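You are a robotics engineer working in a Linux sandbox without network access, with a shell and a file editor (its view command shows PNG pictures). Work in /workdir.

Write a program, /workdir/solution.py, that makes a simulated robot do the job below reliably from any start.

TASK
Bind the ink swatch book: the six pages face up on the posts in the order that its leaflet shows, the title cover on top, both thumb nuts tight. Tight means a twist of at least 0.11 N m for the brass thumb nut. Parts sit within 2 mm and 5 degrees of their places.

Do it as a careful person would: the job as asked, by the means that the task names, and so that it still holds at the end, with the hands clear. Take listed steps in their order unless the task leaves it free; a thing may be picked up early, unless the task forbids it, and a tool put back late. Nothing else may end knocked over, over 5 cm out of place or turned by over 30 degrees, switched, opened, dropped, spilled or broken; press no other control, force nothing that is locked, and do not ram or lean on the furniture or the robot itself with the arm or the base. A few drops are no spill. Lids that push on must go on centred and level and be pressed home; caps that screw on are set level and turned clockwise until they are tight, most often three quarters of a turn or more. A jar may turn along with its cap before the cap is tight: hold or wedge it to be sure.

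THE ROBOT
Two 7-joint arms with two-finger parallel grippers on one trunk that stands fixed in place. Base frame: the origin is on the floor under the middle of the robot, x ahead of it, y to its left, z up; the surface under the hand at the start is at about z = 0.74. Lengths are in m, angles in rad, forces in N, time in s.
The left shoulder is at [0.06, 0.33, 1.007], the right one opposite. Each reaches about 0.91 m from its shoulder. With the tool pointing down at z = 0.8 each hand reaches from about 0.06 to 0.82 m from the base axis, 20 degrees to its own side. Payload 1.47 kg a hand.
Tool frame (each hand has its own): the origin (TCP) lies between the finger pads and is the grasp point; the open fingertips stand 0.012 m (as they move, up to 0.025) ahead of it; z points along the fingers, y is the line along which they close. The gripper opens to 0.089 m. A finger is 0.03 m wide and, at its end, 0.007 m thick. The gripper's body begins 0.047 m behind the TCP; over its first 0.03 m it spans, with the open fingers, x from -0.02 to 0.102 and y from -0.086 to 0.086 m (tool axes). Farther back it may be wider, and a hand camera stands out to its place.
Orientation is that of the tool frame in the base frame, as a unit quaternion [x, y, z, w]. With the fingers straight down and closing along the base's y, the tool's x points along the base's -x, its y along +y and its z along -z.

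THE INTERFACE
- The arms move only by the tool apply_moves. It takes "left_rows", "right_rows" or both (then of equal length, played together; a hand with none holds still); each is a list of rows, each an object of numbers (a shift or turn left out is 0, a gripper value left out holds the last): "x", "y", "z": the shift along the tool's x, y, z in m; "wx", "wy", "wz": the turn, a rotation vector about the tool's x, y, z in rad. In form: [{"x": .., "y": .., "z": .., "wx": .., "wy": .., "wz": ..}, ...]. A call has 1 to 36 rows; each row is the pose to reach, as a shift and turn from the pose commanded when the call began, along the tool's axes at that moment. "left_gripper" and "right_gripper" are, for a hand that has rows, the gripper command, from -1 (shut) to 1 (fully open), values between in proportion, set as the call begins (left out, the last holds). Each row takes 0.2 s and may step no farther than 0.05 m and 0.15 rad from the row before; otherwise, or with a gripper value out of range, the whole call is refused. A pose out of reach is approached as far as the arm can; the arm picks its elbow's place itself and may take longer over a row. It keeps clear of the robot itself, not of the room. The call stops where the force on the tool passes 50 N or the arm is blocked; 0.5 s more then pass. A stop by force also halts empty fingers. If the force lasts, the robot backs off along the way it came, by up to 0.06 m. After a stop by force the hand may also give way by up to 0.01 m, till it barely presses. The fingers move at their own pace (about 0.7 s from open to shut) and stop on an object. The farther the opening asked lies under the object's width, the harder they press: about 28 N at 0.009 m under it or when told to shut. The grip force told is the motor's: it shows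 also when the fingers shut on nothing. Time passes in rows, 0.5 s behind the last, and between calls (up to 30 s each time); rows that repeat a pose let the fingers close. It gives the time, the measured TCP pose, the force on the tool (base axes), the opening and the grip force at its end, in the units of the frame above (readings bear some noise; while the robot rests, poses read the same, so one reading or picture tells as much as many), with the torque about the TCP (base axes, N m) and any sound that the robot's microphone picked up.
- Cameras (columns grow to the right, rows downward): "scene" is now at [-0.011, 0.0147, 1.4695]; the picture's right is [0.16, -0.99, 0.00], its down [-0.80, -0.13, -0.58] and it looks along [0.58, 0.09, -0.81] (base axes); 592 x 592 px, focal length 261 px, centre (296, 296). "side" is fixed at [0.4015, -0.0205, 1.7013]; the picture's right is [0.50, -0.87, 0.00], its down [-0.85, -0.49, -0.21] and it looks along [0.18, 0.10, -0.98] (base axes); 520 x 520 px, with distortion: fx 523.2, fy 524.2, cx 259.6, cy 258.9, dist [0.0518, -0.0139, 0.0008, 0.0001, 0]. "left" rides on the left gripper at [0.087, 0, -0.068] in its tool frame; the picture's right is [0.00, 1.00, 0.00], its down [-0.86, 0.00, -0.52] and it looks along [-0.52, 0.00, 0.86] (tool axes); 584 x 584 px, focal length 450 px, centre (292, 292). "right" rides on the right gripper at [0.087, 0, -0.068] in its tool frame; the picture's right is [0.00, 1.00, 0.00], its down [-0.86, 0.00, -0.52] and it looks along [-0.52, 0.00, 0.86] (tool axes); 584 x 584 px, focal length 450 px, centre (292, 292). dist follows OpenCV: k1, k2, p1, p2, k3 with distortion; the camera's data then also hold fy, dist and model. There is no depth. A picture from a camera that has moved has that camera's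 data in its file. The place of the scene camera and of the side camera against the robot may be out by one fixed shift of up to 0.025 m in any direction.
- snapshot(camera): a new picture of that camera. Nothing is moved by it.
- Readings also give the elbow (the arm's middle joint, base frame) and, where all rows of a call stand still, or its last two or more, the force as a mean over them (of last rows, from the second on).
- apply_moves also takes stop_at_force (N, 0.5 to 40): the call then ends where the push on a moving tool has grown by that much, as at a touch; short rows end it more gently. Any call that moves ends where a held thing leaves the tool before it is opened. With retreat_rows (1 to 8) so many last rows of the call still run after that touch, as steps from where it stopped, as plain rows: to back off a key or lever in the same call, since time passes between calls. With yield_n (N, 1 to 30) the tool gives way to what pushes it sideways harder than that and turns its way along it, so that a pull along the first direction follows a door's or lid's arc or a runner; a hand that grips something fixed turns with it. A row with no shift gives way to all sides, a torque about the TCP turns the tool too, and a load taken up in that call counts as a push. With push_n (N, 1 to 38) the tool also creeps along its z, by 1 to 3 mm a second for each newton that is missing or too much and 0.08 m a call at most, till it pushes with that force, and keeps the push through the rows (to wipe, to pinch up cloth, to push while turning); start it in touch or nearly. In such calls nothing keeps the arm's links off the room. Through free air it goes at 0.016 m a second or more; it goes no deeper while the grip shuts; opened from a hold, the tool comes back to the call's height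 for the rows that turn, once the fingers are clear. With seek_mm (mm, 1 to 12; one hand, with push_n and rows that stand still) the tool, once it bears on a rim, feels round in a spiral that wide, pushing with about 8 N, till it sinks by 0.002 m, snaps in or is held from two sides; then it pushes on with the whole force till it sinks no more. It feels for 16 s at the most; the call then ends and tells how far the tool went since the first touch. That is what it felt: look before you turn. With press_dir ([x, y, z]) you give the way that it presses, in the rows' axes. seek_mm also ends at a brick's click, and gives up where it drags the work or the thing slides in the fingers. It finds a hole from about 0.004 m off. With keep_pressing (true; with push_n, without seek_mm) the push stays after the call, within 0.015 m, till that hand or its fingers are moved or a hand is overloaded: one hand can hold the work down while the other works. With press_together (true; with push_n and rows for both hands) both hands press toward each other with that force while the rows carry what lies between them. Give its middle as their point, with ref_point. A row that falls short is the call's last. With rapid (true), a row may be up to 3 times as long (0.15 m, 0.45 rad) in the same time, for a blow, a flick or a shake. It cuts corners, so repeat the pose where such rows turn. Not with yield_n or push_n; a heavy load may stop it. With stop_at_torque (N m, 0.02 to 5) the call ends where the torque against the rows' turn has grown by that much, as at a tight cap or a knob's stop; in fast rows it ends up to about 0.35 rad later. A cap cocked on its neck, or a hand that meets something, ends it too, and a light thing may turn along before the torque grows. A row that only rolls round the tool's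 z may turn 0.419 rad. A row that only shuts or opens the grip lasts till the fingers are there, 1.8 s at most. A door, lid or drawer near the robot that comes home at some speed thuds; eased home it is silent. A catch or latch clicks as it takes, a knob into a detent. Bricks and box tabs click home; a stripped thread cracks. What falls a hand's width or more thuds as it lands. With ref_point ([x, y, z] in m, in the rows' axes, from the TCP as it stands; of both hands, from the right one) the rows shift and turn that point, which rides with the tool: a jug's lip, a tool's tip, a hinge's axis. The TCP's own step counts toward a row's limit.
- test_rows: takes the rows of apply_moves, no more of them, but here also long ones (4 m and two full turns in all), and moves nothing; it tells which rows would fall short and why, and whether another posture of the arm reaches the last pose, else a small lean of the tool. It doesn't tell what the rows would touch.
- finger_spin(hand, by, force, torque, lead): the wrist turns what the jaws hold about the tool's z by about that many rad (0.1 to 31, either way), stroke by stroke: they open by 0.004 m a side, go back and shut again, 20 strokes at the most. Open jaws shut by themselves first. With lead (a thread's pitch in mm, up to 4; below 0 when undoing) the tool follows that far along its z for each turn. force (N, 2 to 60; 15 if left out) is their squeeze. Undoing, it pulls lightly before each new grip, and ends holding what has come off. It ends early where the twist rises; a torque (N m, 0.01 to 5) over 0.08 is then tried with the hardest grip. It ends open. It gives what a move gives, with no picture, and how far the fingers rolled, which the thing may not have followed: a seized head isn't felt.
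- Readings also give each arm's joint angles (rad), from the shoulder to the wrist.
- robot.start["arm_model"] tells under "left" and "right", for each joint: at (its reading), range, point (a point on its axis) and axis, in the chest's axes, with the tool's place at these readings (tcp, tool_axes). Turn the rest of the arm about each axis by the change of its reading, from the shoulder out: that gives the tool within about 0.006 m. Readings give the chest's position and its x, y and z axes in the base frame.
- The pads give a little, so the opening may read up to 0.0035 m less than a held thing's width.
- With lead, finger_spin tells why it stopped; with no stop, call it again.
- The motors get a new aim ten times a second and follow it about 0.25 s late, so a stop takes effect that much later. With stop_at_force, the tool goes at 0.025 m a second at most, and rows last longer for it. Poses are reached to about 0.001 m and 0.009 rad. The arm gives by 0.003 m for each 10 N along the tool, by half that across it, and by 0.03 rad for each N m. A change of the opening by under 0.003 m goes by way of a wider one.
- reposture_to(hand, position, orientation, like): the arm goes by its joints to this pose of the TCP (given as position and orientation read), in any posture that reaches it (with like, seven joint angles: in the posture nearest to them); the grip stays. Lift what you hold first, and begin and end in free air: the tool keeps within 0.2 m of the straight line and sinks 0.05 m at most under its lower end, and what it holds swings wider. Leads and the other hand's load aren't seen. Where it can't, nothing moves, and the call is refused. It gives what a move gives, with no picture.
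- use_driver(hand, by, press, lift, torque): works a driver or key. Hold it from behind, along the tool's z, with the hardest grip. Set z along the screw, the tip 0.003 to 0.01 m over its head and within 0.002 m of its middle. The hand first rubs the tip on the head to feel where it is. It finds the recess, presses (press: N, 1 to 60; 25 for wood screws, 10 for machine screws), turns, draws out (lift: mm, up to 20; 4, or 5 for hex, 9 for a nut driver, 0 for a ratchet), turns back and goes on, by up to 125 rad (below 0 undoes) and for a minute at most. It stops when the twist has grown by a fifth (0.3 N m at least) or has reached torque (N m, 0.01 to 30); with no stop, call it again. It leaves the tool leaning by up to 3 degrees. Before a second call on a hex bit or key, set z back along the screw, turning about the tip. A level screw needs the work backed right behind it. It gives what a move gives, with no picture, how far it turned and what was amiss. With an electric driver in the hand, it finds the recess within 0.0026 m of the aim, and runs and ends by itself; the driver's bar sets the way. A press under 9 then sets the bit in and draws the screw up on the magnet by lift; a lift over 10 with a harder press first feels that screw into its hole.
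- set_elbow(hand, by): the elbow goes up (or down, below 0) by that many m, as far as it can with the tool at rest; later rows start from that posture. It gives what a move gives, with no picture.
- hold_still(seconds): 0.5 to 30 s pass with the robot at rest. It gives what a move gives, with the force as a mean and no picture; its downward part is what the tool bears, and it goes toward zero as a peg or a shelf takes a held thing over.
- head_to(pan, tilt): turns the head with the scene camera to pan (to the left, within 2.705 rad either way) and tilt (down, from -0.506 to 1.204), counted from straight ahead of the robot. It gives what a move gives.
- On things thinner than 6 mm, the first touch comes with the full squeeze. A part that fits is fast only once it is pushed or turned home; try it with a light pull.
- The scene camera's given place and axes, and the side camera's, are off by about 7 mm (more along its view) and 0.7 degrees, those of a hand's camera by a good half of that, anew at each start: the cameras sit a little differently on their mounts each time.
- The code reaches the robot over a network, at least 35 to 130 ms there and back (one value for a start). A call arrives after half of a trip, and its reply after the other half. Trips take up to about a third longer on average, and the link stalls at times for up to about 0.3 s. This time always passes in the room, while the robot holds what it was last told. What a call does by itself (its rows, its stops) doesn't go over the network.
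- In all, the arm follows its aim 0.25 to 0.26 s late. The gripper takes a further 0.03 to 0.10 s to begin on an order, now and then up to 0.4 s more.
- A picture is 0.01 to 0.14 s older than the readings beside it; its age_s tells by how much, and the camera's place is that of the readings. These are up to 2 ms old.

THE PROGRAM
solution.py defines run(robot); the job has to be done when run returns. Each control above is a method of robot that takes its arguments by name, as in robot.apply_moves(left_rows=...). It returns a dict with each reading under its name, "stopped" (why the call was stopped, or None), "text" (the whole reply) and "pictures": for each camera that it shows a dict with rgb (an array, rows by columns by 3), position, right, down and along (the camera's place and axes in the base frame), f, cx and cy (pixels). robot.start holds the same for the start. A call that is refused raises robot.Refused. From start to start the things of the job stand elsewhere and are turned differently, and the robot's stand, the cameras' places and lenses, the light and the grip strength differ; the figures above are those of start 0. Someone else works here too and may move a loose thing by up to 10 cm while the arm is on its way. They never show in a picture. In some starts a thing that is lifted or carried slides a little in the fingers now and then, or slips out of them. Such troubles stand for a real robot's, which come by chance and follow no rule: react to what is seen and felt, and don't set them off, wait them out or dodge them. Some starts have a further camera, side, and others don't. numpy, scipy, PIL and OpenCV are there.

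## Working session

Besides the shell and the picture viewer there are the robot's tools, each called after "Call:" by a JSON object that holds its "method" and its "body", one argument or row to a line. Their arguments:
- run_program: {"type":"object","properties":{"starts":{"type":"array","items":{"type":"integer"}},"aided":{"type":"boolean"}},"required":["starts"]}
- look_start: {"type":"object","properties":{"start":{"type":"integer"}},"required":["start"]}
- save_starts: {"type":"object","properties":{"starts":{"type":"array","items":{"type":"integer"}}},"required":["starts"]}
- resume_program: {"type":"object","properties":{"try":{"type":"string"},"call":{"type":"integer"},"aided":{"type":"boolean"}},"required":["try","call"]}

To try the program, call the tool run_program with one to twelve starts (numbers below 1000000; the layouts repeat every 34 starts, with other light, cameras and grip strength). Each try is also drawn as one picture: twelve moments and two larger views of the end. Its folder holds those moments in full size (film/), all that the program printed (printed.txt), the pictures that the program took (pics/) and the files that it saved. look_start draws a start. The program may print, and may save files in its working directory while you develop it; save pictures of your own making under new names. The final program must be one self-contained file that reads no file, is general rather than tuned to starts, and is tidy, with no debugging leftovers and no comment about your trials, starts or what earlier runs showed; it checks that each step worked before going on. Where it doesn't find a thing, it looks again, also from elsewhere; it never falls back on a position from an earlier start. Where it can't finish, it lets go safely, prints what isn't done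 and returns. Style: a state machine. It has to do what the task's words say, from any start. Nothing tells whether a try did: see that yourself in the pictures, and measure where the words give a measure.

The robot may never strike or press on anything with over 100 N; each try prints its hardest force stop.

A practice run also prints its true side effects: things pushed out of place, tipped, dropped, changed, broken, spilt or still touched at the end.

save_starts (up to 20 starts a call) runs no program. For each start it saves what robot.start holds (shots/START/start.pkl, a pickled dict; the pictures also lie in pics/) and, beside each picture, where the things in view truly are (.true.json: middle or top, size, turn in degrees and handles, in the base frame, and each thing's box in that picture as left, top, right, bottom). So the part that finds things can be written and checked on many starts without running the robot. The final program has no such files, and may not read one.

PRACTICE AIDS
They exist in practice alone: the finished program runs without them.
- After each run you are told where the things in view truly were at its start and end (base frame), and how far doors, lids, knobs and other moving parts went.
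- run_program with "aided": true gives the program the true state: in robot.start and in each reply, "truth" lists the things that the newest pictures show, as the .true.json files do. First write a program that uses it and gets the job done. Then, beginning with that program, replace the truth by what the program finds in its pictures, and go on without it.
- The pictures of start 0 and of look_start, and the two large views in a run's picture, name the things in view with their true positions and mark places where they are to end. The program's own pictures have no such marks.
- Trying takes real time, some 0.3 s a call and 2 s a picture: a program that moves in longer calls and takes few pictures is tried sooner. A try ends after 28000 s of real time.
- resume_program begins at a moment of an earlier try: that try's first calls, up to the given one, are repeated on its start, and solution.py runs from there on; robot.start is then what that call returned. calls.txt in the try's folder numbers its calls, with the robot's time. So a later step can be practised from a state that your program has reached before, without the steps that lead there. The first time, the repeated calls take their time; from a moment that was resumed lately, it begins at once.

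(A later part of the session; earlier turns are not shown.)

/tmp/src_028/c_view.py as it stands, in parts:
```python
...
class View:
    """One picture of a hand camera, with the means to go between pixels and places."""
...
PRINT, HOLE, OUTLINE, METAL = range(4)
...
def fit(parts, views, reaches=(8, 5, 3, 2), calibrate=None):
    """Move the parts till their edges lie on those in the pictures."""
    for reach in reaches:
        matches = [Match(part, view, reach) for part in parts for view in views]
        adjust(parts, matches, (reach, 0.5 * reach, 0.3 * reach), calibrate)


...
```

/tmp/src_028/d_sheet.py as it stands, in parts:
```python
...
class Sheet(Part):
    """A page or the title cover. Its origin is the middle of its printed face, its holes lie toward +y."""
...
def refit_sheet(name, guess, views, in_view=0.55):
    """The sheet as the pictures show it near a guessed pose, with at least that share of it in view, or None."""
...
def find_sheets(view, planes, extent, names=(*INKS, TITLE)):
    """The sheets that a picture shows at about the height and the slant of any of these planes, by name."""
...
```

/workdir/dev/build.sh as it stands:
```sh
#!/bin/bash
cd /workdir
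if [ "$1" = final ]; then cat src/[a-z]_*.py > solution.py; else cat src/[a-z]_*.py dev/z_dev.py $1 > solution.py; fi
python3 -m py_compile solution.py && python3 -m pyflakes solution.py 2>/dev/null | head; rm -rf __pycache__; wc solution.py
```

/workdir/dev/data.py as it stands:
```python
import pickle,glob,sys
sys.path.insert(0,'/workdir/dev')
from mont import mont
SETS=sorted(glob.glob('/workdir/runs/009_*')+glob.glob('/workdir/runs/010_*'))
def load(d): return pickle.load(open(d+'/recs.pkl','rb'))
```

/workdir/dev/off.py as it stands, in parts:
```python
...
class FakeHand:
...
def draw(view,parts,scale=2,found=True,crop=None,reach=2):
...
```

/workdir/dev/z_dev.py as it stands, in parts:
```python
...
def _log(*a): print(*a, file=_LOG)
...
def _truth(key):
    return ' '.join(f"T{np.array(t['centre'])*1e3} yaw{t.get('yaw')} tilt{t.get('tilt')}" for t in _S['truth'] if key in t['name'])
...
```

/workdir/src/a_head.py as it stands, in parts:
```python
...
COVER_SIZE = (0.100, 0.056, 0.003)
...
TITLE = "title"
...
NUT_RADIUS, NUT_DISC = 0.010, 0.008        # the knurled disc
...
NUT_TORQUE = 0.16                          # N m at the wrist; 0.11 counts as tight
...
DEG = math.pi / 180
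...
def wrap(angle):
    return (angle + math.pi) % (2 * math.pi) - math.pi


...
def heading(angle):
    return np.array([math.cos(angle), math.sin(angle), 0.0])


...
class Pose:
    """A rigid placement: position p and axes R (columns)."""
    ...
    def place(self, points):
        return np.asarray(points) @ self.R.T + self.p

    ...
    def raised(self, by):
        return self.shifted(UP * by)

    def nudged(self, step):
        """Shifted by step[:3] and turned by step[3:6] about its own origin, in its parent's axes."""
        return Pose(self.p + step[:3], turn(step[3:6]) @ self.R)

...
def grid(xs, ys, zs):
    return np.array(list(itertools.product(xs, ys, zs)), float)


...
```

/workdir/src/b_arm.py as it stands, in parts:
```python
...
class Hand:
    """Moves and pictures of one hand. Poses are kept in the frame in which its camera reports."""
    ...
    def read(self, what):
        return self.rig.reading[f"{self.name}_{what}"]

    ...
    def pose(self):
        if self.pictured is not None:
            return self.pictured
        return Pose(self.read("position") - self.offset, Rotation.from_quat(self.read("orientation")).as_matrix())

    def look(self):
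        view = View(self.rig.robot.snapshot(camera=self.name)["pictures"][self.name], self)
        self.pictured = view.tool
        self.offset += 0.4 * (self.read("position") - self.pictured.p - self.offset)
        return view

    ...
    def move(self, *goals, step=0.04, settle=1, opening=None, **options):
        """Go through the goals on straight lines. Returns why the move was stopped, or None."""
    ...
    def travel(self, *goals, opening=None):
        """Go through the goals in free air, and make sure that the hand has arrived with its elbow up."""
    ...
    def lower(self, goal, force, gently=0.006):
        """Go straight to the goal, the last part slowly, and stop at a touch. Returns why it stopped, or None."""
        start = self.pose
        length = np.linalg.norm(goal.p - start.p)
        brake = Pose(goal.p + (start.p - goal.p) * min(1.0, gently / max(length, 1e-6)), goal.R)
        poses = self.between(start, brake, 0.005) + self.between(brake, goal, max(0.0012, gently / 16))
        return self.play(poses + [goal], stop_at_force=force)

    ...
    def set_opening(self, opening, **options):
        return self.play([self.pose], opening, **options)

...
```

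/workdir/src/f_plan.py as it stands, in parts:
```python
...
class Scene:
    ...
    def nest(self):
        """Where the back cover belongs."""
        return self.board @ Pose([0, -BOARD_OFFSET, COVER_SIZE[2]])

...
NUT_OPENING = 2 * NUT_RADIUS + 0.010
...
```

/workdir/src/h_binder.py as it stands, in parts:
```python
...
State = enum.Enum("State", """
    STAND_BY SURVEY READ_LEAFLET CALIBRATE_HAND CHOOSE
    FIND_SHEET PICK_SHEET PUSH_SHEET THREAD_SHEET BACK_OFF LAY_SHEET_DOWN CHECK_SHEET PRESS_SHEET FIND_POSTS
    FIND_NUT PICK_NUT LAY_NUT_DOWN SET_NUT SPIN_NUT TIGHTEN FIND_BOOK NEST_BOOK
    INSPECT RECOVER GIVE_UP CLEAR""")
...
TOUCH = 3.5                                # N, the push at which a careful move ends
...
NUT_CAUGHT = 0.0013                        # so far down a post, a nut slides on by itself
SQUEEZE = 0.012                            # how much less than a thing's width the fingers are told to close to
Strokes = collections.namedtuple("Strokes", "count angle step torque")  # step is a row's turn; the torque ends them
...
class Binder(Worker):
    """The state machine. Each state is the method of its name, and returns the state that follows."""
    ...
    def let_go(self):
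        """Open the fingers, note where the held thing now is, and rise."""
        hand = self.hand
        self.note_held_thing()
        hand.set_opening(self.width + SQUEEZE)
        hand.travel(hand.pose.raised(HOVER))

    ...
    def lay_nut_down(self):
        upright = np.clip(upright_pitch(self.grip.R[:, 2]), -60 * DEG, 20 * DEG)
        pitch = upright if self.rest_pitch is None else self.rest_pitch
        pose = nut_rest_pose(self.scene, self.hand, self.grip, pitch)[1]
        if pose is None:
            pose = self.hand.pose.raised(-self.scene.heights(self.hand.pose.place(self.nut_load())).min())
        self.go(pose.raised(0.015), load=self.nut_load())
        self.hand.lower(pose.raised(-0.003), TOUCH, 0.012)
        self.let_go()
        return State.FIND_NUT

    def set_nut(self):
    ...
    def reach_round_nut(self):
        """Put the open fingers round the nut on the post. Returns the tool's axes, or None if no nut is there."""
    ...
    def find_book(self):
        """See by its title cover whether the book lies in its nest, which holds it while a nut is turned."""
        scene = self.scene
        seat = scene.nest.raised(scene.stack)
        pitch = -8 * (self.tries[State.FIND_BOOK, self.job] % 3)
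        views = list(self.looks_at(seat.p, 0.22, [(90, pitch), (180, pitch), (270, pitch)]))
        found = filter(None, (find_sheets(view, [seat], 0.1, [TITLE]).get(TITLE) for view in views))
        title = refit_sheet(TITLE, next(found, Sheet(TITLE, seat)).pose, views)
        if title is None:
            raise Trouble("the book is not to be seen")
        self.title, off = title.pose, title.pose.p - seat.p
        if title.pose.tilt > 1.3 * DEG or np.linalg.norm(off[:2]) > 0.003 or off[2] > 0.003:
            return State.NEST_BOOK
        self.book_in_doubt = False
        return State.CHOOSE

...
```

```bash
cd /workdir; grep -E "^[A-Z_]+ |XP|XR|measure_cover|STOP" runs/032_start446/log.txt | sed -n '/^FIND_NUT/,$p' | cut -c1-260 | head -90
```

```text
FIND_NUT 0 t286 c213 real307
PICK_NUT 0 t302 c220 real318
      measure_cover: [601.3  20.3 755.7] yaw-90.1 tilt0.0 s0.94 T[601.  20. 767.] yaw-90.0 tilt0
SET_NUT 0 t326 c232 real330
    c237 t333 apply_ r n12 [619.   51.  804.6] y-60 p-0 r0 o19.8 g27 F[0.1 0.5 1.1] el[ 29.7 -21.6 114.5] q[ 0.4  0.9  0.3 -1.4] t_force=3.5 STOP stopped in row 11 (right hand): the force on the tool changed by as much as was asked; the commanded pose now lies
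  XP bias 1.9 dir 0 try 1 tip [618.4  52.3 782.7] -> SPIN_NUT | T[601.  20. 768.] yaw-90.0 tilt2 | T[ 679. -248.  757.] yaw-37.0 tilt0 T[618.  52. 783.] yaw-102.0 tilt2
SPIN_NUT 0 t335 c240 real341
  XR on post [-0.2  0.1  2.6] | T[600.  20. 767.] yaw-90.0 tilt0 | T[ 679. -248.  757.] yaw-37.0 tilt0 T[617.  52. 783.] yaw-102.0 tilt0
CHOOSE 0 t402 c245 real420
SPIN_NUT 0 t402 c245 real420
CHOOSE 0 t473 c251 real532
SPIN_NUT 0 t473 c251 real532
    c256 t496 finger r n0 [617.3  52.1 802.9] y-137 p-0 r0 o29.6 g0 F[ 0.7 -0.1  0.7] el[ 28.8 -19.8 114.9] q[ 0.5  0.9  0.2 -0.1] by=31.0 force=15 torque=0.16 lead=0.8 STOP the twist at the wrist rose to the torque asked for
CHOOSE 0 t497 c257 real567
FIND_NUT 1 t497 c257 real567
PICK_NUT 1 t512 c264 real580
      measure_cover: [601.   20.3 755.7] yaw-89.6 tilt0.0 s0.93 T[600.  20. 767.] yaw-90.0 tilt0
SET_NUT 1 t535 c276 real597
    c277 t537 apply_ r n10 [618.  -25.  832.6] y-60 p-0 r-0 o7.2 g0 F[-1.3  0.8 -0.7] el[ 28.7 -26.5 118.8] q[ 0.2  0.7  0.4 -1.4]  STOP stopped in row 9 (right hand): the held thing left the tool; the commanded pose is now the measured one
RECOVER 1 t537 c277 real598 !! stopped in row 9 (right hand): the held thing left the tool; the commanded pose is now the measured one
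CHOOSE 1 t538 c278 real599
FIND_NUT 1 t538 c278 real599
PICK_NUT 1 t562 c289 real619
SET_NUT 1 t574 c296 real629
    c303 t581 apply_ r n11 [615.9 -14.6 808.3] y-60 p0 r0 o20.0 g27 F[-0.5 -0.4  0.3] el[ 29.3 -26.2 117.7] q[ 0.2  0.8  0.4 -1.4] t_force=3.5 STOP stopped in row 6 (right hand): the force on the tool changed by as much as was asked; the commanded pose now lie
  XP bias 4.0 dir 0 try 1 tip [618.2 -11.6 782.7] -> SET_NUT | T[600.  20. 767.] yaw-90.0 tilt0 | T[615. -14. 787.] yaw-31.0 tilt1 T[617.  52. 778.] yaw-123.0 tilt0
SET_NUT 1 t582 c305 real639
    c316 t589 apply_ r n11 [615.4 -15.  808.5] y-60 p-1 r-0 o20.0 g27 F[ 0.3 -0.2 -1. ] el[ 29.1 -26.  117.9] q[ 0.2  0.8  0.4 -1.4] t_force=3.5 STOP stopped in row 6 (right hand): the force on the tool changed by as much as was asked; the commanded pose now l
  XP bias 4.0 dir 0 try 2 tip [618.2 -11.6 782.7] -> SET_NUT | T[600.  20. 767.] yaw-90.0 tilt0 | T[614. -14. 787.] yaw-31.0 tilt1 T[617.  52. 778.] yaw-123.0 tilt0
SET_NUT 1 t591 c318 real650
    c325 t596 apply_ r n12 [617.  -14.2 808.3] y-60 p0 r0 o20.0 g26 F[-0.9 -0.6  0.4] el[ 29.2 -25.7 117.8] q[ 0.2  0.8  0.4 -1.4] t_force=3.5 STOP stopped in row 7 (right hand): the force on the tool changed by as much as was asked; the commanded pose now lie
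  XP bias 4.0 dir 0 try 3 tip [618.2 -11.6 782.7] -> SET_NUT | T[600.  20. 767.] yaw-90.0 tilt0 | T[616. -14. 787.] yaw-31.0 tilt1 T[617.  52. 778.] yaw-123.0 tilt0
SET_NUT 1 t597 c327 real660
    c332 t602 apply_ r n12 [615.6 -13.  807. ] y-60 p0 r0 o20.0 g27 F[1.7 0.6 0.4] el[ 29.3 -25.6 117.9] q[ 0.2  0.8  0.4 -1.4] t_force=3.5 STOP stopped in row 8 (right hand): the force on the tool changed by as much as was asked; the commanded pose now lies o
  XP bias 4.0 dir 0 try 4 tip [618.2 -11.6 782.7] -> SPIN_NUT | T[600.  20. 767.] yaw-90.0 tilt0 | T[615. -13. 786.] yaw-31.0 tilt0 T[617.  52. 778.] yaw-123.0 tilt0
SPIN_NUT 1 t604 c335 real669
  XR on post [-0.3  1.   3.3] | T[598.  21. 768.] yaw-87.0 tilt2 | T[617. -11. 784.] yaw-20.0 tilt2 T[614.  53. 781.] yaw-120.0 tilt2
CHOOSE 1 t671 c340 real753
SPIN_NUT 1 t671 c340 real753
CHOOSE 1 t741 c346 real851
SPIN_NUT 1 t741 c346 real851
    c351 t766 finger r n0 [618.  -10.8 801.6] y-159 p0 r-1 o29.2 g0 F[ 0.3  0.  -0.1] el[ 27.5 -22.4 117.7] q[0.4 0.8 0.1 0.2] by=31.0 force=15 torque=0.16 lead=0.8 STOP the twist at the wrist rose to the torque asked for
CHOOSE 1 t767 c352 real885
TIGHTEN 0 t767 c352 real885
FIND_NUT 0 t768 c354 real886
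PICK_NUT 0 t782 c360 real898
      measure_cover: None
LAY_NUT_DOWN 0 t831 c377 real949
    c381 t839 apply_ l n15 [459.  171.3 786.1] y30 p0 r-0 o19.7 g27 F[-0.6  0.4  1. ] el[ 17.3  32.  128.1] q[-0.2  0.2  0.5 -2.1] t_force=3.5 STOP stopped in row 2 (left hand): the force on the tool changed by as much as was asked; the commanded pose now lies
FIND_NUT 0 t841 c383 real985
PICK_NUT 0 t852 c389 real996
      measure_cover: None
SET_NUT 0 t885 c405 real1019
    c416 t894 apply_ r n11 [616.8  52.7 805.9] y-180 p-0 r0 o20.1 g26 F[-0.4  0.5 -1.4] el[ 29.3 -20.7 114.4] q[0.4 0.9 0.3 0.7] t_force=3.5 STOP stopped in row 9 (right hand): the force on the tool changed by as much as was asked; the commanded pose now lies 
  XP bias 0.0 dir 0 try 1 tip [617.8  52.4 782.7] -> SPIN_NUT | T[619.  89. 774.] yaw115.0 tilt1 | T[590. 110. 786.] yaw157.0 tilt1 T[617.  52. 785.] yaw82.0 tilt1
SPIN_NUT 0 t897 c419 real1042
  XR on post [ 0.  -0.3 -0.1] | T[619.  89. 772.] yaw115.0 tilt4 | T[590. 110. 785.] yaw157.0 tilt4 T[617.  52. 781.] yaw82.0 tilt4
    c423 t917 finger r n0 [614.9  55.8 804.7] y147 p0 r1 o30.7 g0 F[0.1 0.9 0.7] el[ 28.5 -19.1 114.5] q[0.5 0.9 0.1 1.2] by=31.0 force=15 torque=0.16 lead=0.8 STOP the twist at the wrist rose to the torque asked for
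CHOOSE 0 t918 c424 real1066
TIGHTEN 0 t918 c424 real1066
FIND_NUT 0 t920 c426 real1069
PICK_NUT 0 t934 c432 real1079
LAY_NUT_DOWN 0 t957 c439 real1105
    c443 t966 apply_ r n15 [ 457.1 -159.5  786.2] y60 p0 r0 o20.0 g26 F[-0.9 -0.3  0.3] el[ 16.3 -28.9 128.3] q[0.4 0.2 0.1 2.5] t_force=3.5 STOP stopped in row 2 (right hand): the force on the tool changed by as much as was asked; the commanded pose now lies 
FIND_NUT 0 t968 c445 real1122
PICK_NUT 0 t977 c451 real1129
SET_NUT 0 t987 c458 real1138
    c465 t995 apply_ r n12 [618.1  52.4 802.8] y-60 p0 r0 o19.6 g27 F[0.6 0.  0.5] el[ 29.3 -20.9 114.5] q[ 0.4  0.9  0.3 -1.4] t_force=3.5 STOP stopped in row 12 (right hand): the force on the tool changed by as much as was asked; the commanded pose now lies 
  XP bias 0.0 dir 0 try 1 tip [617.8  52.4 782.7] -> SPIN_NUT | T[589.  75. 770.] yaw170.0 tilt0 | T[554.  64. 781.] yaw-148.0 tilt0 T[617.  53. 781.] yaw123.0 tilt0
SPIN_NUT 0 t998 c468 real1154
  XR on post [-0.1  0.1  0.4] | T[589.  75. 770.] yaw170.0 tilt0 | T[554.  64. 781.] yaw-148.0 tilt0 T[617.  53. 781.] yaw123.0 tilt0
    c472 t1016 finger r n0 [617.3  51.9 803.4] y180 p-0 r0 o30.8 g0 F[0.5 0.6 0.3] el[ 27.1 -17.6 114.9] q[ 0.6  0.9 -0.1  0.6] by=31.0 force=15 torque=0.16 lead=0.8 STOP the twist at the wrist rose to the torque asked for
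CHOOSE 0 t1016 c473 real1173
TIGHTEN 0 t1016 c473 real1173
    c479 t1026 apply_ r n17 [616.2  54.1 808.1] y-98 p-0 r0 o19.6 g27 F[0.6 0.3 1.1] el[ 28.8 -19.9 114.9] q[ 0.5  0.9  0.2 -0.7] _torque=0.16 push_n=3 ess_dir=[-0. -0.  1.] STOP stopped in row 4 (right hand): the torque grew by the amount asked; the commanded
CHOOSE 0 t1042 c485 real1207
TIGHTEN 1 t1042 c485 real1207
FIND_NUT 1 t1044 c487 real1208
PICK_NUT 1 t1066 c497 real1222
      measure_cover: None
SET_NUT 1 t1100 c514 real1244
    c521 t1107 apply_ l n12 [618.6 -11.6 802.2] y-180 p-0 r1 o20.3 g27 F[ 0.3  1.1 -0.3] el[ 29.2  23.1 116.5] q[0.3 0.8 0.3 0.7] t_force=3.5 STOP stopped in row 12 (left hand): the force on the tool changed by as much as was asked; the commanded pose now lies
  XP bias 0.0 dir 0 try 1 tip [618.2 -11.6 782.7] -> SPIN_NUT | T[653. -11. 769.] yaw155.0 tilt1 | T[617. -12. 781.] yaw-163.0 tilt1 T[675. -39. 781.] yaw104.0 tilt1
SPIN_NUT 1 t1109 c524 real1260
  XR lost | T[653.  -4. 769.] yaw155.0 tilt4 | T[617.  -5. 781.] yaw-163.0 tilt4 T[675. -32. 781.] yaw104.0 tilt4
FIND_NUT 1 t1111 c526 real1261
PICK_NUT 1 t1122 c532 real1269
LAY_NUT_DOWN 1 t1149 c539 real1300
    c542 t1159 apply_ l n13 [456.9 171.2 786.7] y30 p0 r0 o20.2 g27 F[-1.1  0.1  0.5] el[ 17.9  33.7 128.3] q[-0.4  0.3  0.7 -2. ] t_force=3.5 STOP stopped in row 2 (left hand): the force on the tool changed by as much as was asked; the commanded pose now lies
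FIND_NUT 1 t1161 c544 real1319
```

```bash
cd /workdir; cat >> dev/t_book.py <<'EOF'
            if len(sys.argv)>2 and sys.argv[2] in d:
                cv2.imwrite('/workdir/dev/m3.png',np.hstack([draw(v,[title],2,crop=600) for v in views]))
EOF
python3 dev/t_book.py 032 413 >/dev/null
```

```text
(no output)
```

View /workdir/dev/m3.png

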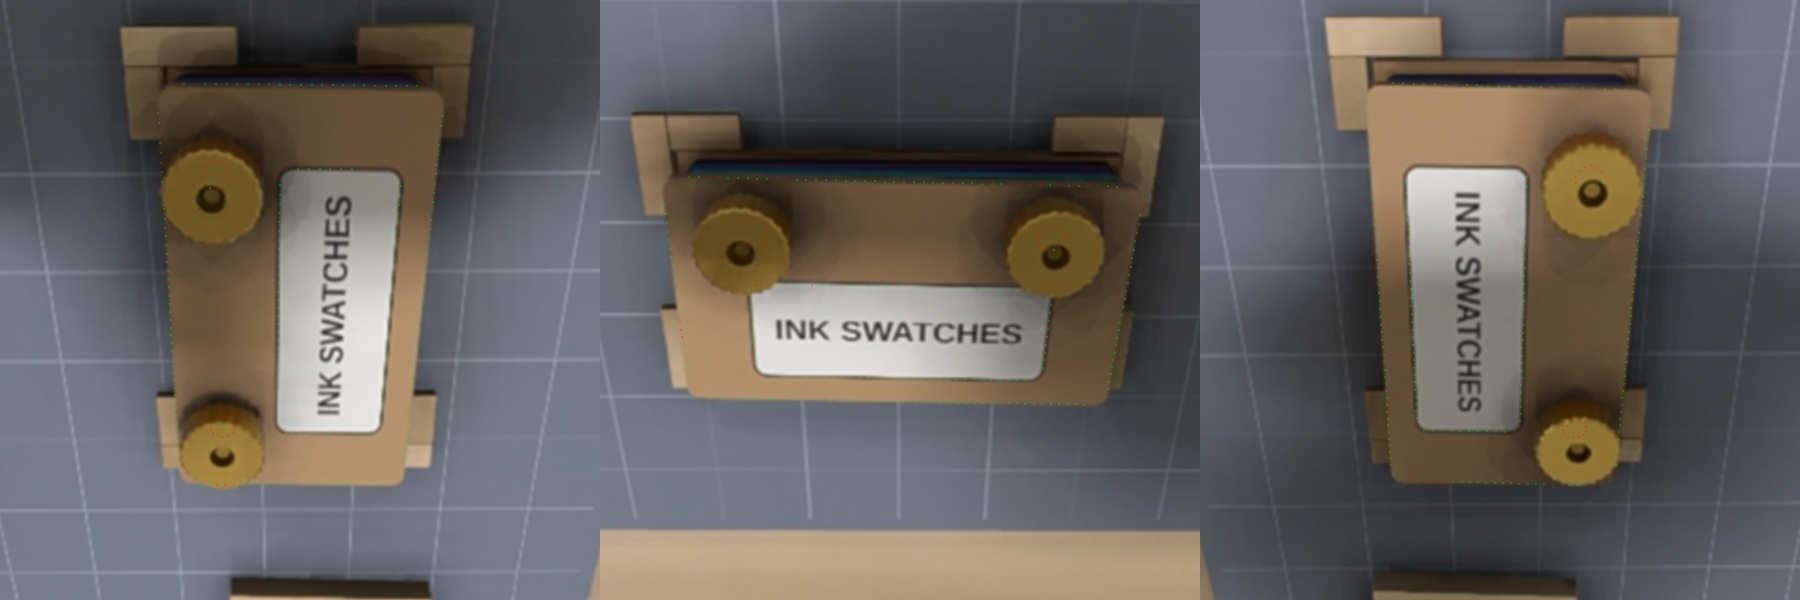

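```bash
cd /workdir; cat > dev/t_book2.py <<'EOF'
import sys,re
sys.path.insert(0,'/workdir/dev')
from off import *
def view_of(d,k,H):
    m=pickle.load(open(f'{d}/v{k:03d}.pkl','rb')); h=H.setdefault(m['hand'],FakeHand(m['hand']))
    h.mount_error=Pose(m['mp'],m['mR']); h.frame_error=m['fe']; h.opening=m['opening']
    return View({**m['meta'],'rgb':cv2.imread(f'{d}/v{k:03d}.png')[...,::-1]},h),m['truth']
def variants(title,views):
    out=[title.pose]
    for mode in ('nohole','label'):
        s=Sheet(TITLE,title.pose); s.face=s.face[s.face.kind==PRINT]
        if mode=='label': s.outline=s.outline[:0]
        fit([s],views,(3,2,2)); out.append(s.pose)
    return out
R=[]
for d in sorted(sum((glob.glob(f'/workdir/runs/{b}_start*') for b in sys.argv[1:]),[])):
    if not os.path.exists(d+'/log.txt'): continue
    L=open(d+'/log.txt').read().split('\n')
    ss=sorted(glob.glob(d+'/s*.pkl'),key=lambda f:int(f.split('/s')[-1][:-4]))
    try: first=next(s for s in (pickle.load(open(f,'rb')) for f in ss) if s['state'] in('PICK_SHEET','FIND_SHEET'))
    except Exception: continue
    seat=Pose(*first['cover']).raised(6*0.0024+0.003)
    sets=[]
    for i,l in enumerate(L):
        if l.startswith('INSPECT'): sets.append([int(re.search(r'LOOK v(\d+)',x).group(1)) for x in L[i:i+12] if 'LOOK' in x][:3])
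        if '032_start446' in d and l.startswith('PICK_NUT 0 t782'): sets.append([int(re.search(r'LOOK v(\d+)',x).group(1)) for x in L[i:i+14] if 'LOOK' in x][:3])
    for ks in sets:
            H={}; vs=[view_of(d,k,H) for k in ks]; views=[v for v,_ in vs]
            found=next(filter(None,(find_sheets(v,[seat],0.1,[TITLE]).get(TITLE) for v in views)),None)
            title=refit_sheet(TITLE,(found or Sheet(TITLE,seat)).pose,views)
            tr=[(t_['centre'],t_['yaw'],t_.get('tilt')) for t_ in vs[-1][1] if 'title' in t_['name']]
            if not title: print(d.split('/')[-1],None,tr); continue
            c=grid([-.05,.05],[-.028,.028],[0])
            P=variants(title,views)
            row=[(p.tilt/DEG,(p.p-seat.p)[2]*1e3,np.linalg.norm((p.p-seat.p)[:2])*1e3,(p.place(c)[:,2].max()-seat.p[2])*1e3) for p in P]
            print(d.split('/')[-1],''.join(H)[:6],' | '.join(' '.join(f'{x:4.1f}' for x in r) for r in row),tr[:1])
EOF
python3 dev/t_book2.py 032 031 027 026 025
```

```text
025_start374 right  0.2  0.1  0.5  0.3 |  0.2  0.1  0.5  0.3 |  1.0  0.1  0.6  0.6 [([0.6, 0.07, 0.771], -90.0, 0)]
025_start375 right  0.1  0.5  0.4  0.6 |  0.2  0.5  0.4  0.7 |  1.4  0.5  0.5  1.4 [([0.6, 0.02, 0.771], -88.0, 0)]
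025_start379 right  0.3  0.4  0.7  0.6 |  0.3  0.4  0.7  0.6 |  1.1  0.4  0.7  1.0 [([0.6, -0.08, 0.771], -89.0, 0)]
025_start382 right  0.1  0.6  0.6  0.6 |  0.1  0.6  0.7  0.6 |  0.9  0.5  0.7  1.1 [([0.6, -0.08, 0.771], -89.0, 0)]
025_start394 left  0.3 -0.0  0.2  0.2 |  0.3  0.0  0.2  0.2 |  1.2  0.1  0.2  0.9 [([0.6, 0.02, 0.771], -91.0, 0)]
025_start405 right  0.4  0.8  0.8  1.2 |  0.3  0.7  0.8  1.1 |  0.5  0.7  0.7  1.1 [([0.551, 0.07, 0.771], -90.0, 0)]
026_start374 right  0.2  0.7  0.3  0.9 |  0.2  0.7  0.3  0.9 |  1.0  0.7  0.2  1.2 [([0.6, 0.07, 0.771], -89.0, 0)]
026_start382 right  0.4  0.9  0.3  1.2 |  0.4  0.9  0.3  1.2 |  0.6  0.8  0.2  1.4 [([0.6, -0.079, 0.771], -90.0, 0)]
026_start394 left  0.1  0.2  0.8  0.3 |  0.1  0.2  0.8  0.3 |  1.0  0.3  0.8  0.8 [([0.6, 0.019, 0.771], -89.0, 0)]
026_start405 right  0.3  1.2  0.6  1.5 |  0.3  1.2  0.7  1.5 |  1.4  1.3  0.5  2.2 [([0.55, 0.07, 0.771], -89.0, 0)]
027_start381 left  0.2  0.6  0.4  0.7 |  0.2  0.6  0.4  0.7 |  0.3  0.6  0.6  0.8 [([0.7, 0.02, 0.771], -91.0, 0)]
027_start382 right  0.5  0.4  0.7  0.9 |  0.5  0.4  0.7  0.9 |  0.7  0.4  0.5  0.8 [([0.6, -0.08, 0.771], -91.0, 0)]
027_start394 left  0.0  0.9  0.6  0.9 |  0.1  1.0  0.7  1.1 |  2.0  1.1  0.5  2.2 [([0.6, 0.021, 0.771], -90.0, 0)]
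027_start403 left  0.2  0.4  0.4  0.6 |  0.3  0.4  0.4  0.6 |  1.4  0.4  0.5  1.2 [([0.7, 0.071, 0.771], -91.0, 0)]
027_start405 right  0.2  0.5  0.3  0.6 |  0.2  0.5  0.4  0.6 |  1.0  0.4  0.4  0.9 [([0.55, 0.07, 0.771], -91.0, 0)]
027_start409 right  0.1  1.1  0.8  1.2 |  0.1  1.2  0.8  1.3 |  1.3  1.1  0.5  1.8 [([0.6, 0.02, 0.771], -91.0, 0)]
031_start419 None [([0.486, -0.002, 0.771], -111.0, 0)]
031_start419 right  0.4  0.2  0.6  0.5 |  0.3  0.2  0.6  0.5 |  0.7  0.1  0.6  0.6 [([0.55, 0.02, 0.771], -91.0, 0)]
031_start424 None [([0.614, -0.003, 0.773], 95.0, 3)]
031_start424 left  0.3 -0.5  0.2 -0.3 |  0.3 -0.5  0.2 -0.3 |  0.8 -0.5  0.1 -0.0 [([0.55, 0.07, 0.771], -91.0, 0)]
031_start437 left  1.7  2.8 11.1  4.4 |  1.8  2.8 11.1  4.5 |  2.6  2.9 11.0  5.5 [([0.701, 0.059, 0.773], -83.0, 2)]
031_start437 left  0.3  0.4  0.7  0.5 |  0.2  0.4  0.7  0.5 |  1.1  0.5  0.6  1.2 [([0.7, 0.071, 0.771], -91.0, 0)]
032_start1282 right  0.2  0.6  0.5  0.8 |  0.2  0.6  0.5  0.8 |  1.4  0.5  0.4  1.3 [([0.6, 0.02, 0.771], -91.0, 0)]
032_start410 left  0.5  0.6  0.6  1.1 |  0.5  0.6  0.6  1.1 |  1.9  0.9  0.8  1.8 [([0.6, 0.071, 0.771], -90.0, 0)]
032_start413 right  1.4  1.3  1.2  2.3 |  1.6  1.3  1.2  2.4 |  0.8  0.7  1.2  1.2 [([0.6, -0.081, 0.771], -91.0, 0)]
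032_start416 right  0.3  0.8  0.6  1.1 |  0.3  0.8  0.6  1.1 |  1.2  0.7  0.7  1.4 [([0.6, -0.079, 0.771], -90.0, 0)]
032_start419 left  0.3  0.0  0.8  0.4 |  0.2  0.0  0.8  0.2 |  1.3 -0.1  0.9  0.9 [([0.55, 0.021, 0.771], -90.0, 0)]
032_start424 left  0.6 -0.0  0.9  0.6 |  0.7 -0.0  1.0  0.6 |  1.1  0.0  0.7  0.8 [([0.55, 0.071, 0.771], -90.0, 0)]
032_start431 left  0.2  0.7  0.6  0.9 |  0.2  0.8  0.6  0.9 |  1.4  0.8  0.6  1.6 [([0.65, 0.071, 0.771], -91.0, 0)]
032_start437 left  0.5  0.3  0.1  0.8 |  0.5  0.3  0.1  0.8 |  1.3  0.4  0.1  1.3 [([0.7, 0.07, 0.771], -91.0, 0)]
032_start442 right  0.2  0.4  1.1  0.6 |  0.2  0.4  1.1  0.6 |  1.2  0.3  0.8  1.3 [([0.6, 0.071, 0.771], -90.0, 0)]
032_start446 left  2.0  2.4  5.4  4.3 |  2.0  2.4  5.4  4.2 |  2.5  2.6  5.3  5.1 [([0.605, 0.023, 0.773], -97.0, 2)]
032_start446 right  0.1  0.6  0.4  0.8 |  0.1  0.6  0.4  0.8 |  0.9  0.6  0.5  1.1 [([0.6, 0.02, 0.771], -92.0, 0)]
```

```bash
cd /workdir; python3 - <<'EOF'
p='src/h_binder.py'; s=open(p).read()
old="""        self.title, off = title.pose, title.pose.p - seat.p
        if title.pose.tilt > 1.3 * DEG or np.linalg.norm(off[:2]) > 0.003 or off[2] > 0.003:
            return State.NEST_BOOK
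"""
new="""        self.title = title.pose
        corners = title.pose.place(grid([-0.5, 0.5], [-0.5, 0.5], [0]) * COVER_SIZE)
        if corners[:, 2].max() > seat.p[2] + 0.0028 or np.linalg.norm((title.pose.p - seat.p)[:2]) > 0.003:
            return State.NEST_BOOK
"""
assert old in s; s=s.replace(old,new)
old="""        self.hand.lower(pose.raised(-0.003), TOUCH, 0.012)
        self.let_go()
        return State.FIND_NUT
"""
assert old in s; s=s.replace(old,old.replace('FIND_NUT','CHOOSE'))
open(p,'w').write(s)
EOF
cat > dev/t_upset.py <<'EOF'

# ---- experiment: lift a caught nut, and put the book out of its nest on purpose
_X = dict(rng=None, done=set())
_CAUGHT = NUT_CAUGHT
def _rng(self):
    if _X['rng'] is None: _X['rng'] = np.random.default_rng(int(abs(self.scene.cover.pose.p[0] * 1e9)))
    return _X['rng']
def _where(): return f"| {_truth('post')} | {_truth('nut')}"
def _upset(self, tag):
    g = _rng(self); sc = self.scene
    R = self.reach_round_nut(); hand = self.hand
    if R is None: return
    hand.set_opening(2 * NUT_RADIUS - SQUEEZE)
    p0 = hand.pose
    hand.move(p0.raised(0.007), step=0.003)
    d, yaw = g.choice([2, 3, 5, 8, 12]) * 1e-3 * heading(g.uniform(0, 6.28)), g.uniform(-7, 7) * DEG
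    goal = p0.nudged(np.r_[d, 0, 0, yaw])
    hand.move(goal.raised(0.007), step=0.003)
    hand.lower(goal.raised(0.002), 2.5)
    hand.set_opening(NUT_OPENING); hand.travel(hand.pose.raised(0.03)); hand.look()
    flag = g.random() < 0.5
    self.book_in_doubt |= flag
    _log(f"  XU {tag} shift {d*1e3} yaw {yaw/DEG:.0f} flagged {flag} {_where()}")
_set = Binder.set_nut
def _set2(self):
    global NUT_CAUGHT
    force = self.job == 0 and 'lift' not in _X['done']
    if force: _X['done'].add('lift'); NUT_CAUGHT = 0.1
    try: r = _set(self)
    finally: NUT_CAUGHT = _CAUGHT
    if force: self.book_in_doubt = True
    _log(f"  XS forced {force} -> {r.name} {_where()}")
    if r is State.CHOOSE and self.job == 1 and 'set' not in _X['done']:
        _X['done'].add('set'); _upset(self, 'set')
    return r
Binder.set_nut = _set2
_ti = Binder.tighten
def _ti2(self):
    if 'spun' not in _X['done']:
        _X['done'].add('spun'); _upset(self, 'spun'); return State.CHOOSE
    return _ti(self)
Binder.tighten = _ti2
_w = Hand.weigh
def _w2(self):
    r = _w(self); self.look(); _log(f"  XW {r:.2f} {_where()}"); return r
Hand.weigh = _w2
_fb = Binder.find_book
def _fb2(self):
    r = _fb(self); seat = self.scene.nest.raised(self.scene.stack)
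    _log(f"  XF {r.name} off {(self.title.p-seat.p)*1e3} tilt {self.title.tilt/DEG:.1f} yaw {wrap(self.title.yaw-seat.yaw)/DEG:.1f} | {_truth('post')}"); return r
Binder.find_book = _fb2
WRINGING = Strokes(1, 0.55, 0.017, 2 * NUT_TORQUE)
EOF
dev/build.sh dev/t_upset.py
```

```text
  2493  14765 125820 solution.py
```

Call:
{"method": "run_program", "body": {
  "starts": [449,450,452,454,457,460,465,471],
  "aided": true
}}

```text
start 449: the program ran to its end; ended at 1099 s after 546 calls; force stops 0; side effects: none; picture: runs/033_start449/film.png
truly, at the start (base frame, m): black swatch page middle [0.69, -0.18, 0.761], turned 3.0 degrees; purple swatch page middle [0.69, 0.135, 0.761], turned -2.0 degrees; blue swatch page middle [0.69, -0.265, 0.761], turned 178.0 degrees; teal swatch page middle [0.69, 0.305, 0.761], turned 1.0 degrees; green swatch page middle [0.69, 0.22, 0.761], turned -178.0 degrees; red swatch page middle [0.69, -0.095, 0.761], turned -3.0 degrees; title cover middle [0.81, 0.1, 0.761], turned -93.0 degrees; brass thumb nut middle [0.555, 0.084, 0.745], turned 69.0 degrees; brass thumb nut middle [0.602, -0.287, 0.748], turned -101.0 degrees; post cover middle [0.7, 0.02, 0.767], turned -90.0 degrees; grey project board middle [0.735, 0.02, 0.75], turned -90.0 degrees
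truly, at the end (base frame, m): black swatch page middle [0.7, 0.02, 0.756], turned -90.0 degrees; purple swatch page middle [0.7, 0.02, 0.759], turned -90.0 degrees; blue swatch page middle [0.7, 0.02, 0.761], turned -90.0 degrees; teal swatch page middle [0.7, 0.02, 0.764], turned -90.0 degrees; green swatch page middle [0.7, 0.02, 0.766], turned -90.0 degrees; red swatch page middle [0.699, 0.02, 0.768], turned -91.0 degrees; title cover middle [0.7, 0.02, 0.771], turned -90.0 degrees; brass thumb nut middle [0.717, 0.052, 0.778], turned 36.0 degrees; brass thumb nut middle [0.717, -0.012, 0.778], turned -138.0 degrees; address label middle [0.675, 0.71, 0.815], turned -90.0 degrees; label feeder middle [0.716, 0.71, 0.777], turned -90.0 degrees

start 450: the program ran to its end; ended at 980 s after 491 calls; force stops 0; side effects: none; picture: runs/033_start450/film.png
truly, at the start (base frame, m): black swatch page middle [0.59, -0.28, 0.761], turned 3.0 degrees; purple swatch page middle [0.59, 0.035, 0.761], turned -2.0 degrees; blue swatch page middle [0.59, -0.365, 0.761], turned 178.0 degrees; teal swatch page middle [0.59, 0.205, 0.761], turned 1.0 degrees; green swatch page middle [0.59, 0.12, 0.761], turned -178.0 degrees; red swatch page middle [0.59, -0.195, 0.761], turned -3.0 degrees; title cover middle [0.71, 0.0, 0.761], turned -93.0 degrees; brass thumb nut middle [0.667, -0.153, 0.757], turned 91.0 degrees; brass thumb nut middle [0.513, -0.141, 0.757], turned 62.0 degrees; post cover middle [0.6, -0.08, 0.767], turned -90.0 degrees; grey project board middle [0.635, -0.08, 0.75], turned -90.0 degrees
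truly, at the end (base frame, m): black swatch page middle [0.657, -0.089, 0.756], turned 171.0 degrees; purple swatch page middle [0.657, -0.09, 0.759], turned 171.0 degrees; blue swatch page middle [0.657, -0.089, 0.761], turned 171.0 degrees; teal swatch page middle [0.657, -0.09, 0.764], turned 171.0 degrees; green swatch page middle [0.657, -0.09, 0.766], turned 171.0 degrees; red swatch page middle [0.657, -0.09, 0.768], turned 170.0 degrees; title cover middle [0.657, -0.09, 0.771], turned 170.0 degrees; brass thumb nut middle [0.623, -0.101, 0.781], turned -102.0 degrees; brass thumb nut middle [0.686, -0.112, 0.778], turned -65.0 degrees; address label middle [0.575, 0.61, 0.815], turned -90.0 degrees; label feeder middle [0.616, 0.61, 0.777], turned -90.0 degrees; post cover middle [0.657, -0.09, 0.767], turned 170.0 degrees; grey project board middle [0.635, -0.08, 0.75], turned -90.0 degrees
Not done (FIND_BOOK was tried too often (last: the book is not to be seen)). Sheets not bound: none. Nuts not tight: 2.

start 452: the program ran to its end; ended at 974 s after 414 calls; force stops 0; side effects: none; picture: runs/033_start452/film.png
truly, at the start (base frame, m): black swatch page middle [0.59, -0.13, 0.761], turned 3.0 degrees; purple swatch page middle [0.59, 0.185, 0.761], turned -2.0 degrees; blue swatch page middle [0.59, -0.215, 0.761], turned 178.0 degrees; teal swatch page middle [0.59, 0.355, 0.761], turned 1.0 degrees; green swatch page middle [0.59, 0.27, 0.761], turned -178.0 degrees; red swatch page middle [0.59, -0.045, 0.761], turned -3.0 degrees; title cover middle [0.71, 0.15, 0.761], turned -93.0 degrees; brass thumb nut middle [0.769, -0.03, 0.748], turned 100.0 degrees; brass thumb nut middle [0.516, 0.056, 0.757],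 turned -166.0 degrees; post cover middle [0.6, 0.07, 0.767], turned -90.0 degrees; grey project board middle [0.635, 0.07, 0.75], turned -90.0 degrees
truly, at the end (base frame, m): black swatch page middle [0.599, 0.071, 0.756], turned -91.0 degrees; purple swatch page middle [0.6, 0.071, 0.759], turned -91.0 degrees; blue swatch page middle [0.6, 0.071, 0.761], turned -90.0 degrees; teal swatch page middle [0.599, 0.071, 0.764], turned -90.0 degrees; green swatch page middle [0.599, 0.072, 0.766], turned -91.0 degrees; red swatch page middle [0.599, 0.072, 0.768], turned -91.0 degrees; title cover middle [0.599, 0.071, 0.771], turned -91.0 degrees; brass thumb nut middle [0.616, 0.039, 0.778], turned 103.0 degrees; brass thumb nut middle [0.617, 0.103, 0.778], turned 163.0 degrees; address label middle [0.575, 0.76, 0.815], turned -90.0 degrees; label feeder middle [0.616, 0.76, 0.777], turned -90.0 degrees; post cover middle [0.6, 0.071, 0.767], turned -90.0 degrees; grey project board middle [0.635, 0.07, 0.75], turned -90.0 degrees

start 454: the program ran to its end; ended at 998 s after 429 calls; force stops 0; side effects: none; picture: runs/033_start454/film.png
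truly, at the start (base frame, m): black swatch page middle [0.54, -0.23, 0.761], turned 3.0 degrees; purple swatch page middle [0.54, 0.085, 0.761], turned -2.0 degrees; blue swatch page middle [0.54, -0.315, 0.761], turned 178.0 degrees; teal swatch page middle [0.54, 0.255, 0.761], turned 1.0 degrees; green swatch page middle [0.54, 0.17, 0.761], turned -178.0 degrees; red swatch page middle [0.54, -0.145, 0.761], turned -3.0 degrees; title cover middle [0.66, 0.05, 0.761], turned -93.0 degrees; brass thumb nut middle [0.625, -0.134, 0.757], turned 86.0 degrees; brass thumb nut middle [0.453, -0.273, 0.75], turned -90.0 degrees; post cover middle [0.55, -0.03, 0.767], turned -90.0 degrees; grey project board middle [0.585, -0.03, 0.75], turned -90.0 degrees
truly, at the end (base frame, m): black swatch page middle [0.55, -0.03, 0.756], turned -90.0 degrees; purple swatch page middle [0.55, -0.03, 0.759], turned -90.0 degrees; blue swatch page middle [0.55, -0.031, 0.761], turned -90.0 degrees; teal swatch page middle [0.55, -0.031, 0.764], turned -90.0 degrees; green swatch page middle [0.55, -0.03, 0.766], turned -90.0 degrees; red swatch page middle [0.55, -0.03, 0.768], turned -90.0 degrees; title cover middle [0.55, -0.031, 0.771], turned -90.0 degrees; brass thumb nut middle [0.567, -0.062, 0.778], turned 51.0 degrees; address label middle [0.525, 0.66, 0.815], turned -90.0 degrees; label feeder middle [0.566, 0.66, 0.777], turned -90.0 degrees; post cover middle [0.55, -0.03, 0.767], turned -90.0 degrees; swatch book leaflet middle [0.868, 0.068, 0.873], turned -87.0 degrees; grey project board middle [0.585, -0.03, 0.75], turned -90.0 degrees

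start 457: the program ran to its end; ended at 1023 s after 554 calls; force stops 0; side effects: none; picture: runs/033_start457/film.png
truly, at the start (base frame, m): black swatch page middle [0.54, -0.23, 0.761], turned 3.0 degrees; purple swatch page middle [0.54, 0.085, 0.761], turned -2.0 degrees; blue swatch page middle [0.54, -0.315, 0.761], turned 178.0 degrees; teal swatch page middle [0.54, 0.255, 0.761], turned 1.0 degrees; green swatch page middle [0.54, 0.17, 0.761], turned -178.0 degrees; red swatch page middle [0.54, -0.145, 0.761], turned -3.0 degrees; title cover middle [0.66, 0.05, 0.761], turned -93.0 degrees; brass thumb nut middle [0.72, -0.082, 0.747], turned 38.0 degrees; brass thumb nut middle [0.625, -0.347, 0.757], turned 103.0 degrees; post cover middle [0.55, -0.03, 0.767], turned -90.0 degrees; grey project board middle [0.585, -0.03, 0.75], turned -90.0 degrees
truly, at the end (base frame, m): black swatch page middle [0.551, -0.045, 0.758], turned -90.0 degrees; purple swatch page middle [0.551, -0.045, 0.76], turned -89.0 degrees; blue swatch page middle [0.55, -0.045, 0.763], turned -89.0 degrees; teal swatch page middle [0.55, -0.046, 0.765], turned -89.0 degrees; green swatch page middle [0.55, -0.045, 0.768], turned -89.0 degrees; red swatch page middle [0.55, -0.045, 0.77], turned -89.0 degrees; title cover middle [0.55, -0.045, 0.773], turned -90.0 degrees; brass thumb nut middle [0.567, -0.013, 0.779], turned 12.0 degrees; brass thumb nut middle [0.568, -0.077, 0.786], turned 103.0 degrees; address label middle [0.525, 0.66, 0.815], turned -90.0 degrees; label feeder middle [0.566, 0.66, 0.777], turned -90.0 degrees; post cover middle [0.551, -0.045, 0.769], turned -90.0 degrees; grey project board middle [0.585, -0.03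, 0.75], turned -90.0 degrees
Not done (FIND_BOOK was tried too often (last: the book is not to be seen)). Sheets not bound: none. Nuts not tight: 2.

start 460: the program ran to its end; ended at 991 s after 452 calls; force stops 0; side effects: none; picture: runs/033_start460/film.png
truly, at the start (base frame, m): black swatch page middle [0.59, -0.13, 0.761], turned 3.0 degrees; purple swatch page middle [0.59, 0.185, 0.761], turned -2.0 degrees; blue swatch page middle [0.59, -0.215, 0.761], turned 178.0 degrees; teal swatch page middle [0.59, 0.355, 0.761], turned 1.0 degrees; green swatch page middle [0.59, 0.27, 0.761], turned -178.0 degrees; red swatch page middle [0.59, -0.045, 0.761], turned -3.0 degrees; title cover middle [0.71, 0.15, 0.761], turned -93.0 degrees; brass thumb nut middle [0.486, -0.198, 0.745], turned -102.0 degrees; brass thumb nut middle [0.73, -0.102, 0.757], turned 33.0 degrees; post cover middle [0.6, 0.07, 0.767], turned -90.0 degrees; grey project board middle [0.635, 0.07, 0.75], turned -90.0 degrees
truly, at the end (base frame, m): black swatch page middle [0.6, 0.07, 0.756], turned -91.0 degrees; purple swatch page middle [0.6, 0.07, 0.759], turned -92.0 degrees; blue swatch page middle [0.6, 0.07, 0.761], turned -92.0 degrees; teal swatch page middle [0.6, 0.07, 0.764], turned -92.0 degrees; green swatch page middle [0.6, 0.07, 0.766], turned -91.0 degrees; red swatch page middle [0.6, 0.07, 0.768], turned -91.0 degrees; title cover middle [0.6, 0.07, 0.771], turned -91.0 degrees; brass thumb nut middle [0.617, 0.038, 0.778], turned -39.0 degrees; brass thumb nut middle [0.617, 0.102, 0.778], turned 13.0 degrees; address label middle [0.575, 0.76, 0.815], turned -90.0 degrees; label feeder middle [0.616, 0.76, 0.777],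 turned -90.0 degrees; post cover middle [0.6, 0.07, 0.767], turned -91.0 degrees; grey project board middle [0.635, 0.07, 0.75], turned -90.0 degrees

start 465: the program ran to its end; ended at 967 s after 535 calls; force stops 0; side effects: none; picture: runs/033_start465/film.png
truly, at the start (base frame, m): black swatch page middle [0.64, -0.13, 0.761], turned 3.0 degrees; purple swatch page middle [0.64, 0.185, 0.761], turned -2.0 degrees; blue swatch page middle [0.64, -0.215, 0.761], turned 178.0 degrees; teal swatch page middle [0.64, 0.355, 0.761], turned 1.0 degrees; green swatch page middle [0.64, 0.27, 0.761], turned -178.0 degrees; red swatch page middle [0.64, -0.045, 0.761], turned -3.0 degrees; title cover middle [0.76, 0.15, 0.761], turned -93.0 degrees; brass thumb nut middle [0.537, -0.196, 0.745], turned 147.0 degrees; brass thumb nut middle [0.515, -0.073, 0.745], turned -74.0 degrees; post cover middle [0.65, 0.07, 0.767], turned -90.0 degrees; grey project board middle [0.685, 0.07, 0.75], turned -90.0 degrees
truly, at the end (base frame, m): black swatch page middle [0.696, 0.065, 0.756], turned -175.0 degrees; purple swatch page middle [0.696, 0.065, 0.759], turned -175.0 degrees; blue swatch page middle [0.696, 0.065, 0.761], turned -175.0 degrees; teal swatch page middle [0.696, 0.066, 0.764], turned -175.0 degrees; green swatch page middle [0.696, 0.065, 0.766], turned -176.0 degrees; red swatch page middle [0.697, 0.065, 0.768], turned -176.0 degrees; title cover middle [0.696, 0.065, 0.771], turned -175.0 degrees; brass thumb nut middle [0.666, 0.046, 0.783], turned -90.0 degrees; brass thumb nut middle [0.73, 0.051, 0.778], turned 176.0 degrees; address label middle [0.625, 0.76, 0.815], turned -90.0 degrees; label feeder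 middle [0.666, 0.76, 0.777], turned -90.0 degrees
Not done (FIND_BOOK was tried too often (last: the book is not to be seen)). Sheets not bound: none. Nuts not tight: 2.

start 471: the program ran to its end; ended at 1058 s after 457 calls; force stops 0; side effects: none; picture: runs/033_start471/film.png
truly, at the start (base frame, m): black swatch page middle [0.69, -0.13, 0.761], turned 3.0 degrees; purple swatch page middle [0.69, 0.185, 0.761], turned -2.0 degrees; blue swatch page middle [0.69, -0.215, 0.761], turned 178.0 degrees; teal swatch page middle [0.69, 0.355, 0.761], turned 1.0 degrees; green swatch page middle [0.69, 0.27, 0.761], turned -178.0 degrees; red swatch page middle [0.69, -0.045, 0.761], turned -3.0 degrees; title cover middle [0.81, 0.15, 0.761], turned -93.0 degrees; brass thumb nut middle [0.78, -0.165, 0.757], turned -40.0 degrees; brass thumb nut middle [0.618, -0.227, 0.757], turned -90.0 degrees; post cover middle [0.7, 0.07, 0.767], turned -90.0 degrees
truly, at the end (base frame, m): black swatch page middle [0.742, 0.008, 0.759], turned 99.0 degrees; purple swatch page middle [0.743, 0.008, 0.761], turned 99.0 degrees; blue swatch page middle [0.742, 0.008, 0.764], turned 100.0 degrees; teal swatch page middle [0.743, 0.008, 0.766], turned 100.0 degrees; green swatch page middle [0.743, 0.007, 0.769], turned 100.0 degrees; red swatch page middle [0.742, 0.007, 0.771], turned 100.0 degrees; title cover middle [0.743, 0.007, 0.774], turned 100.0 degrees; brass thumb nut middle [0.731, -0.028, 0.779], turned 95.0 degrees; brass thumb nut middle [0.721, 0.035, 0.783], turned 100.0 degrees; address label middle [0.675, 0.76, 0.815], turned -90.0 degrees; label feeder middle [0.716, 0.76, 0.777], turned -90.0 degrees; post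 cover middle [0.743, 0.007, 0.769], turned 99.0 degrees
Not done (FIND_BOOK was tried too often (last: the book is not to be seen)). Sheets not bound: none. Nuts not tight: 2.
```

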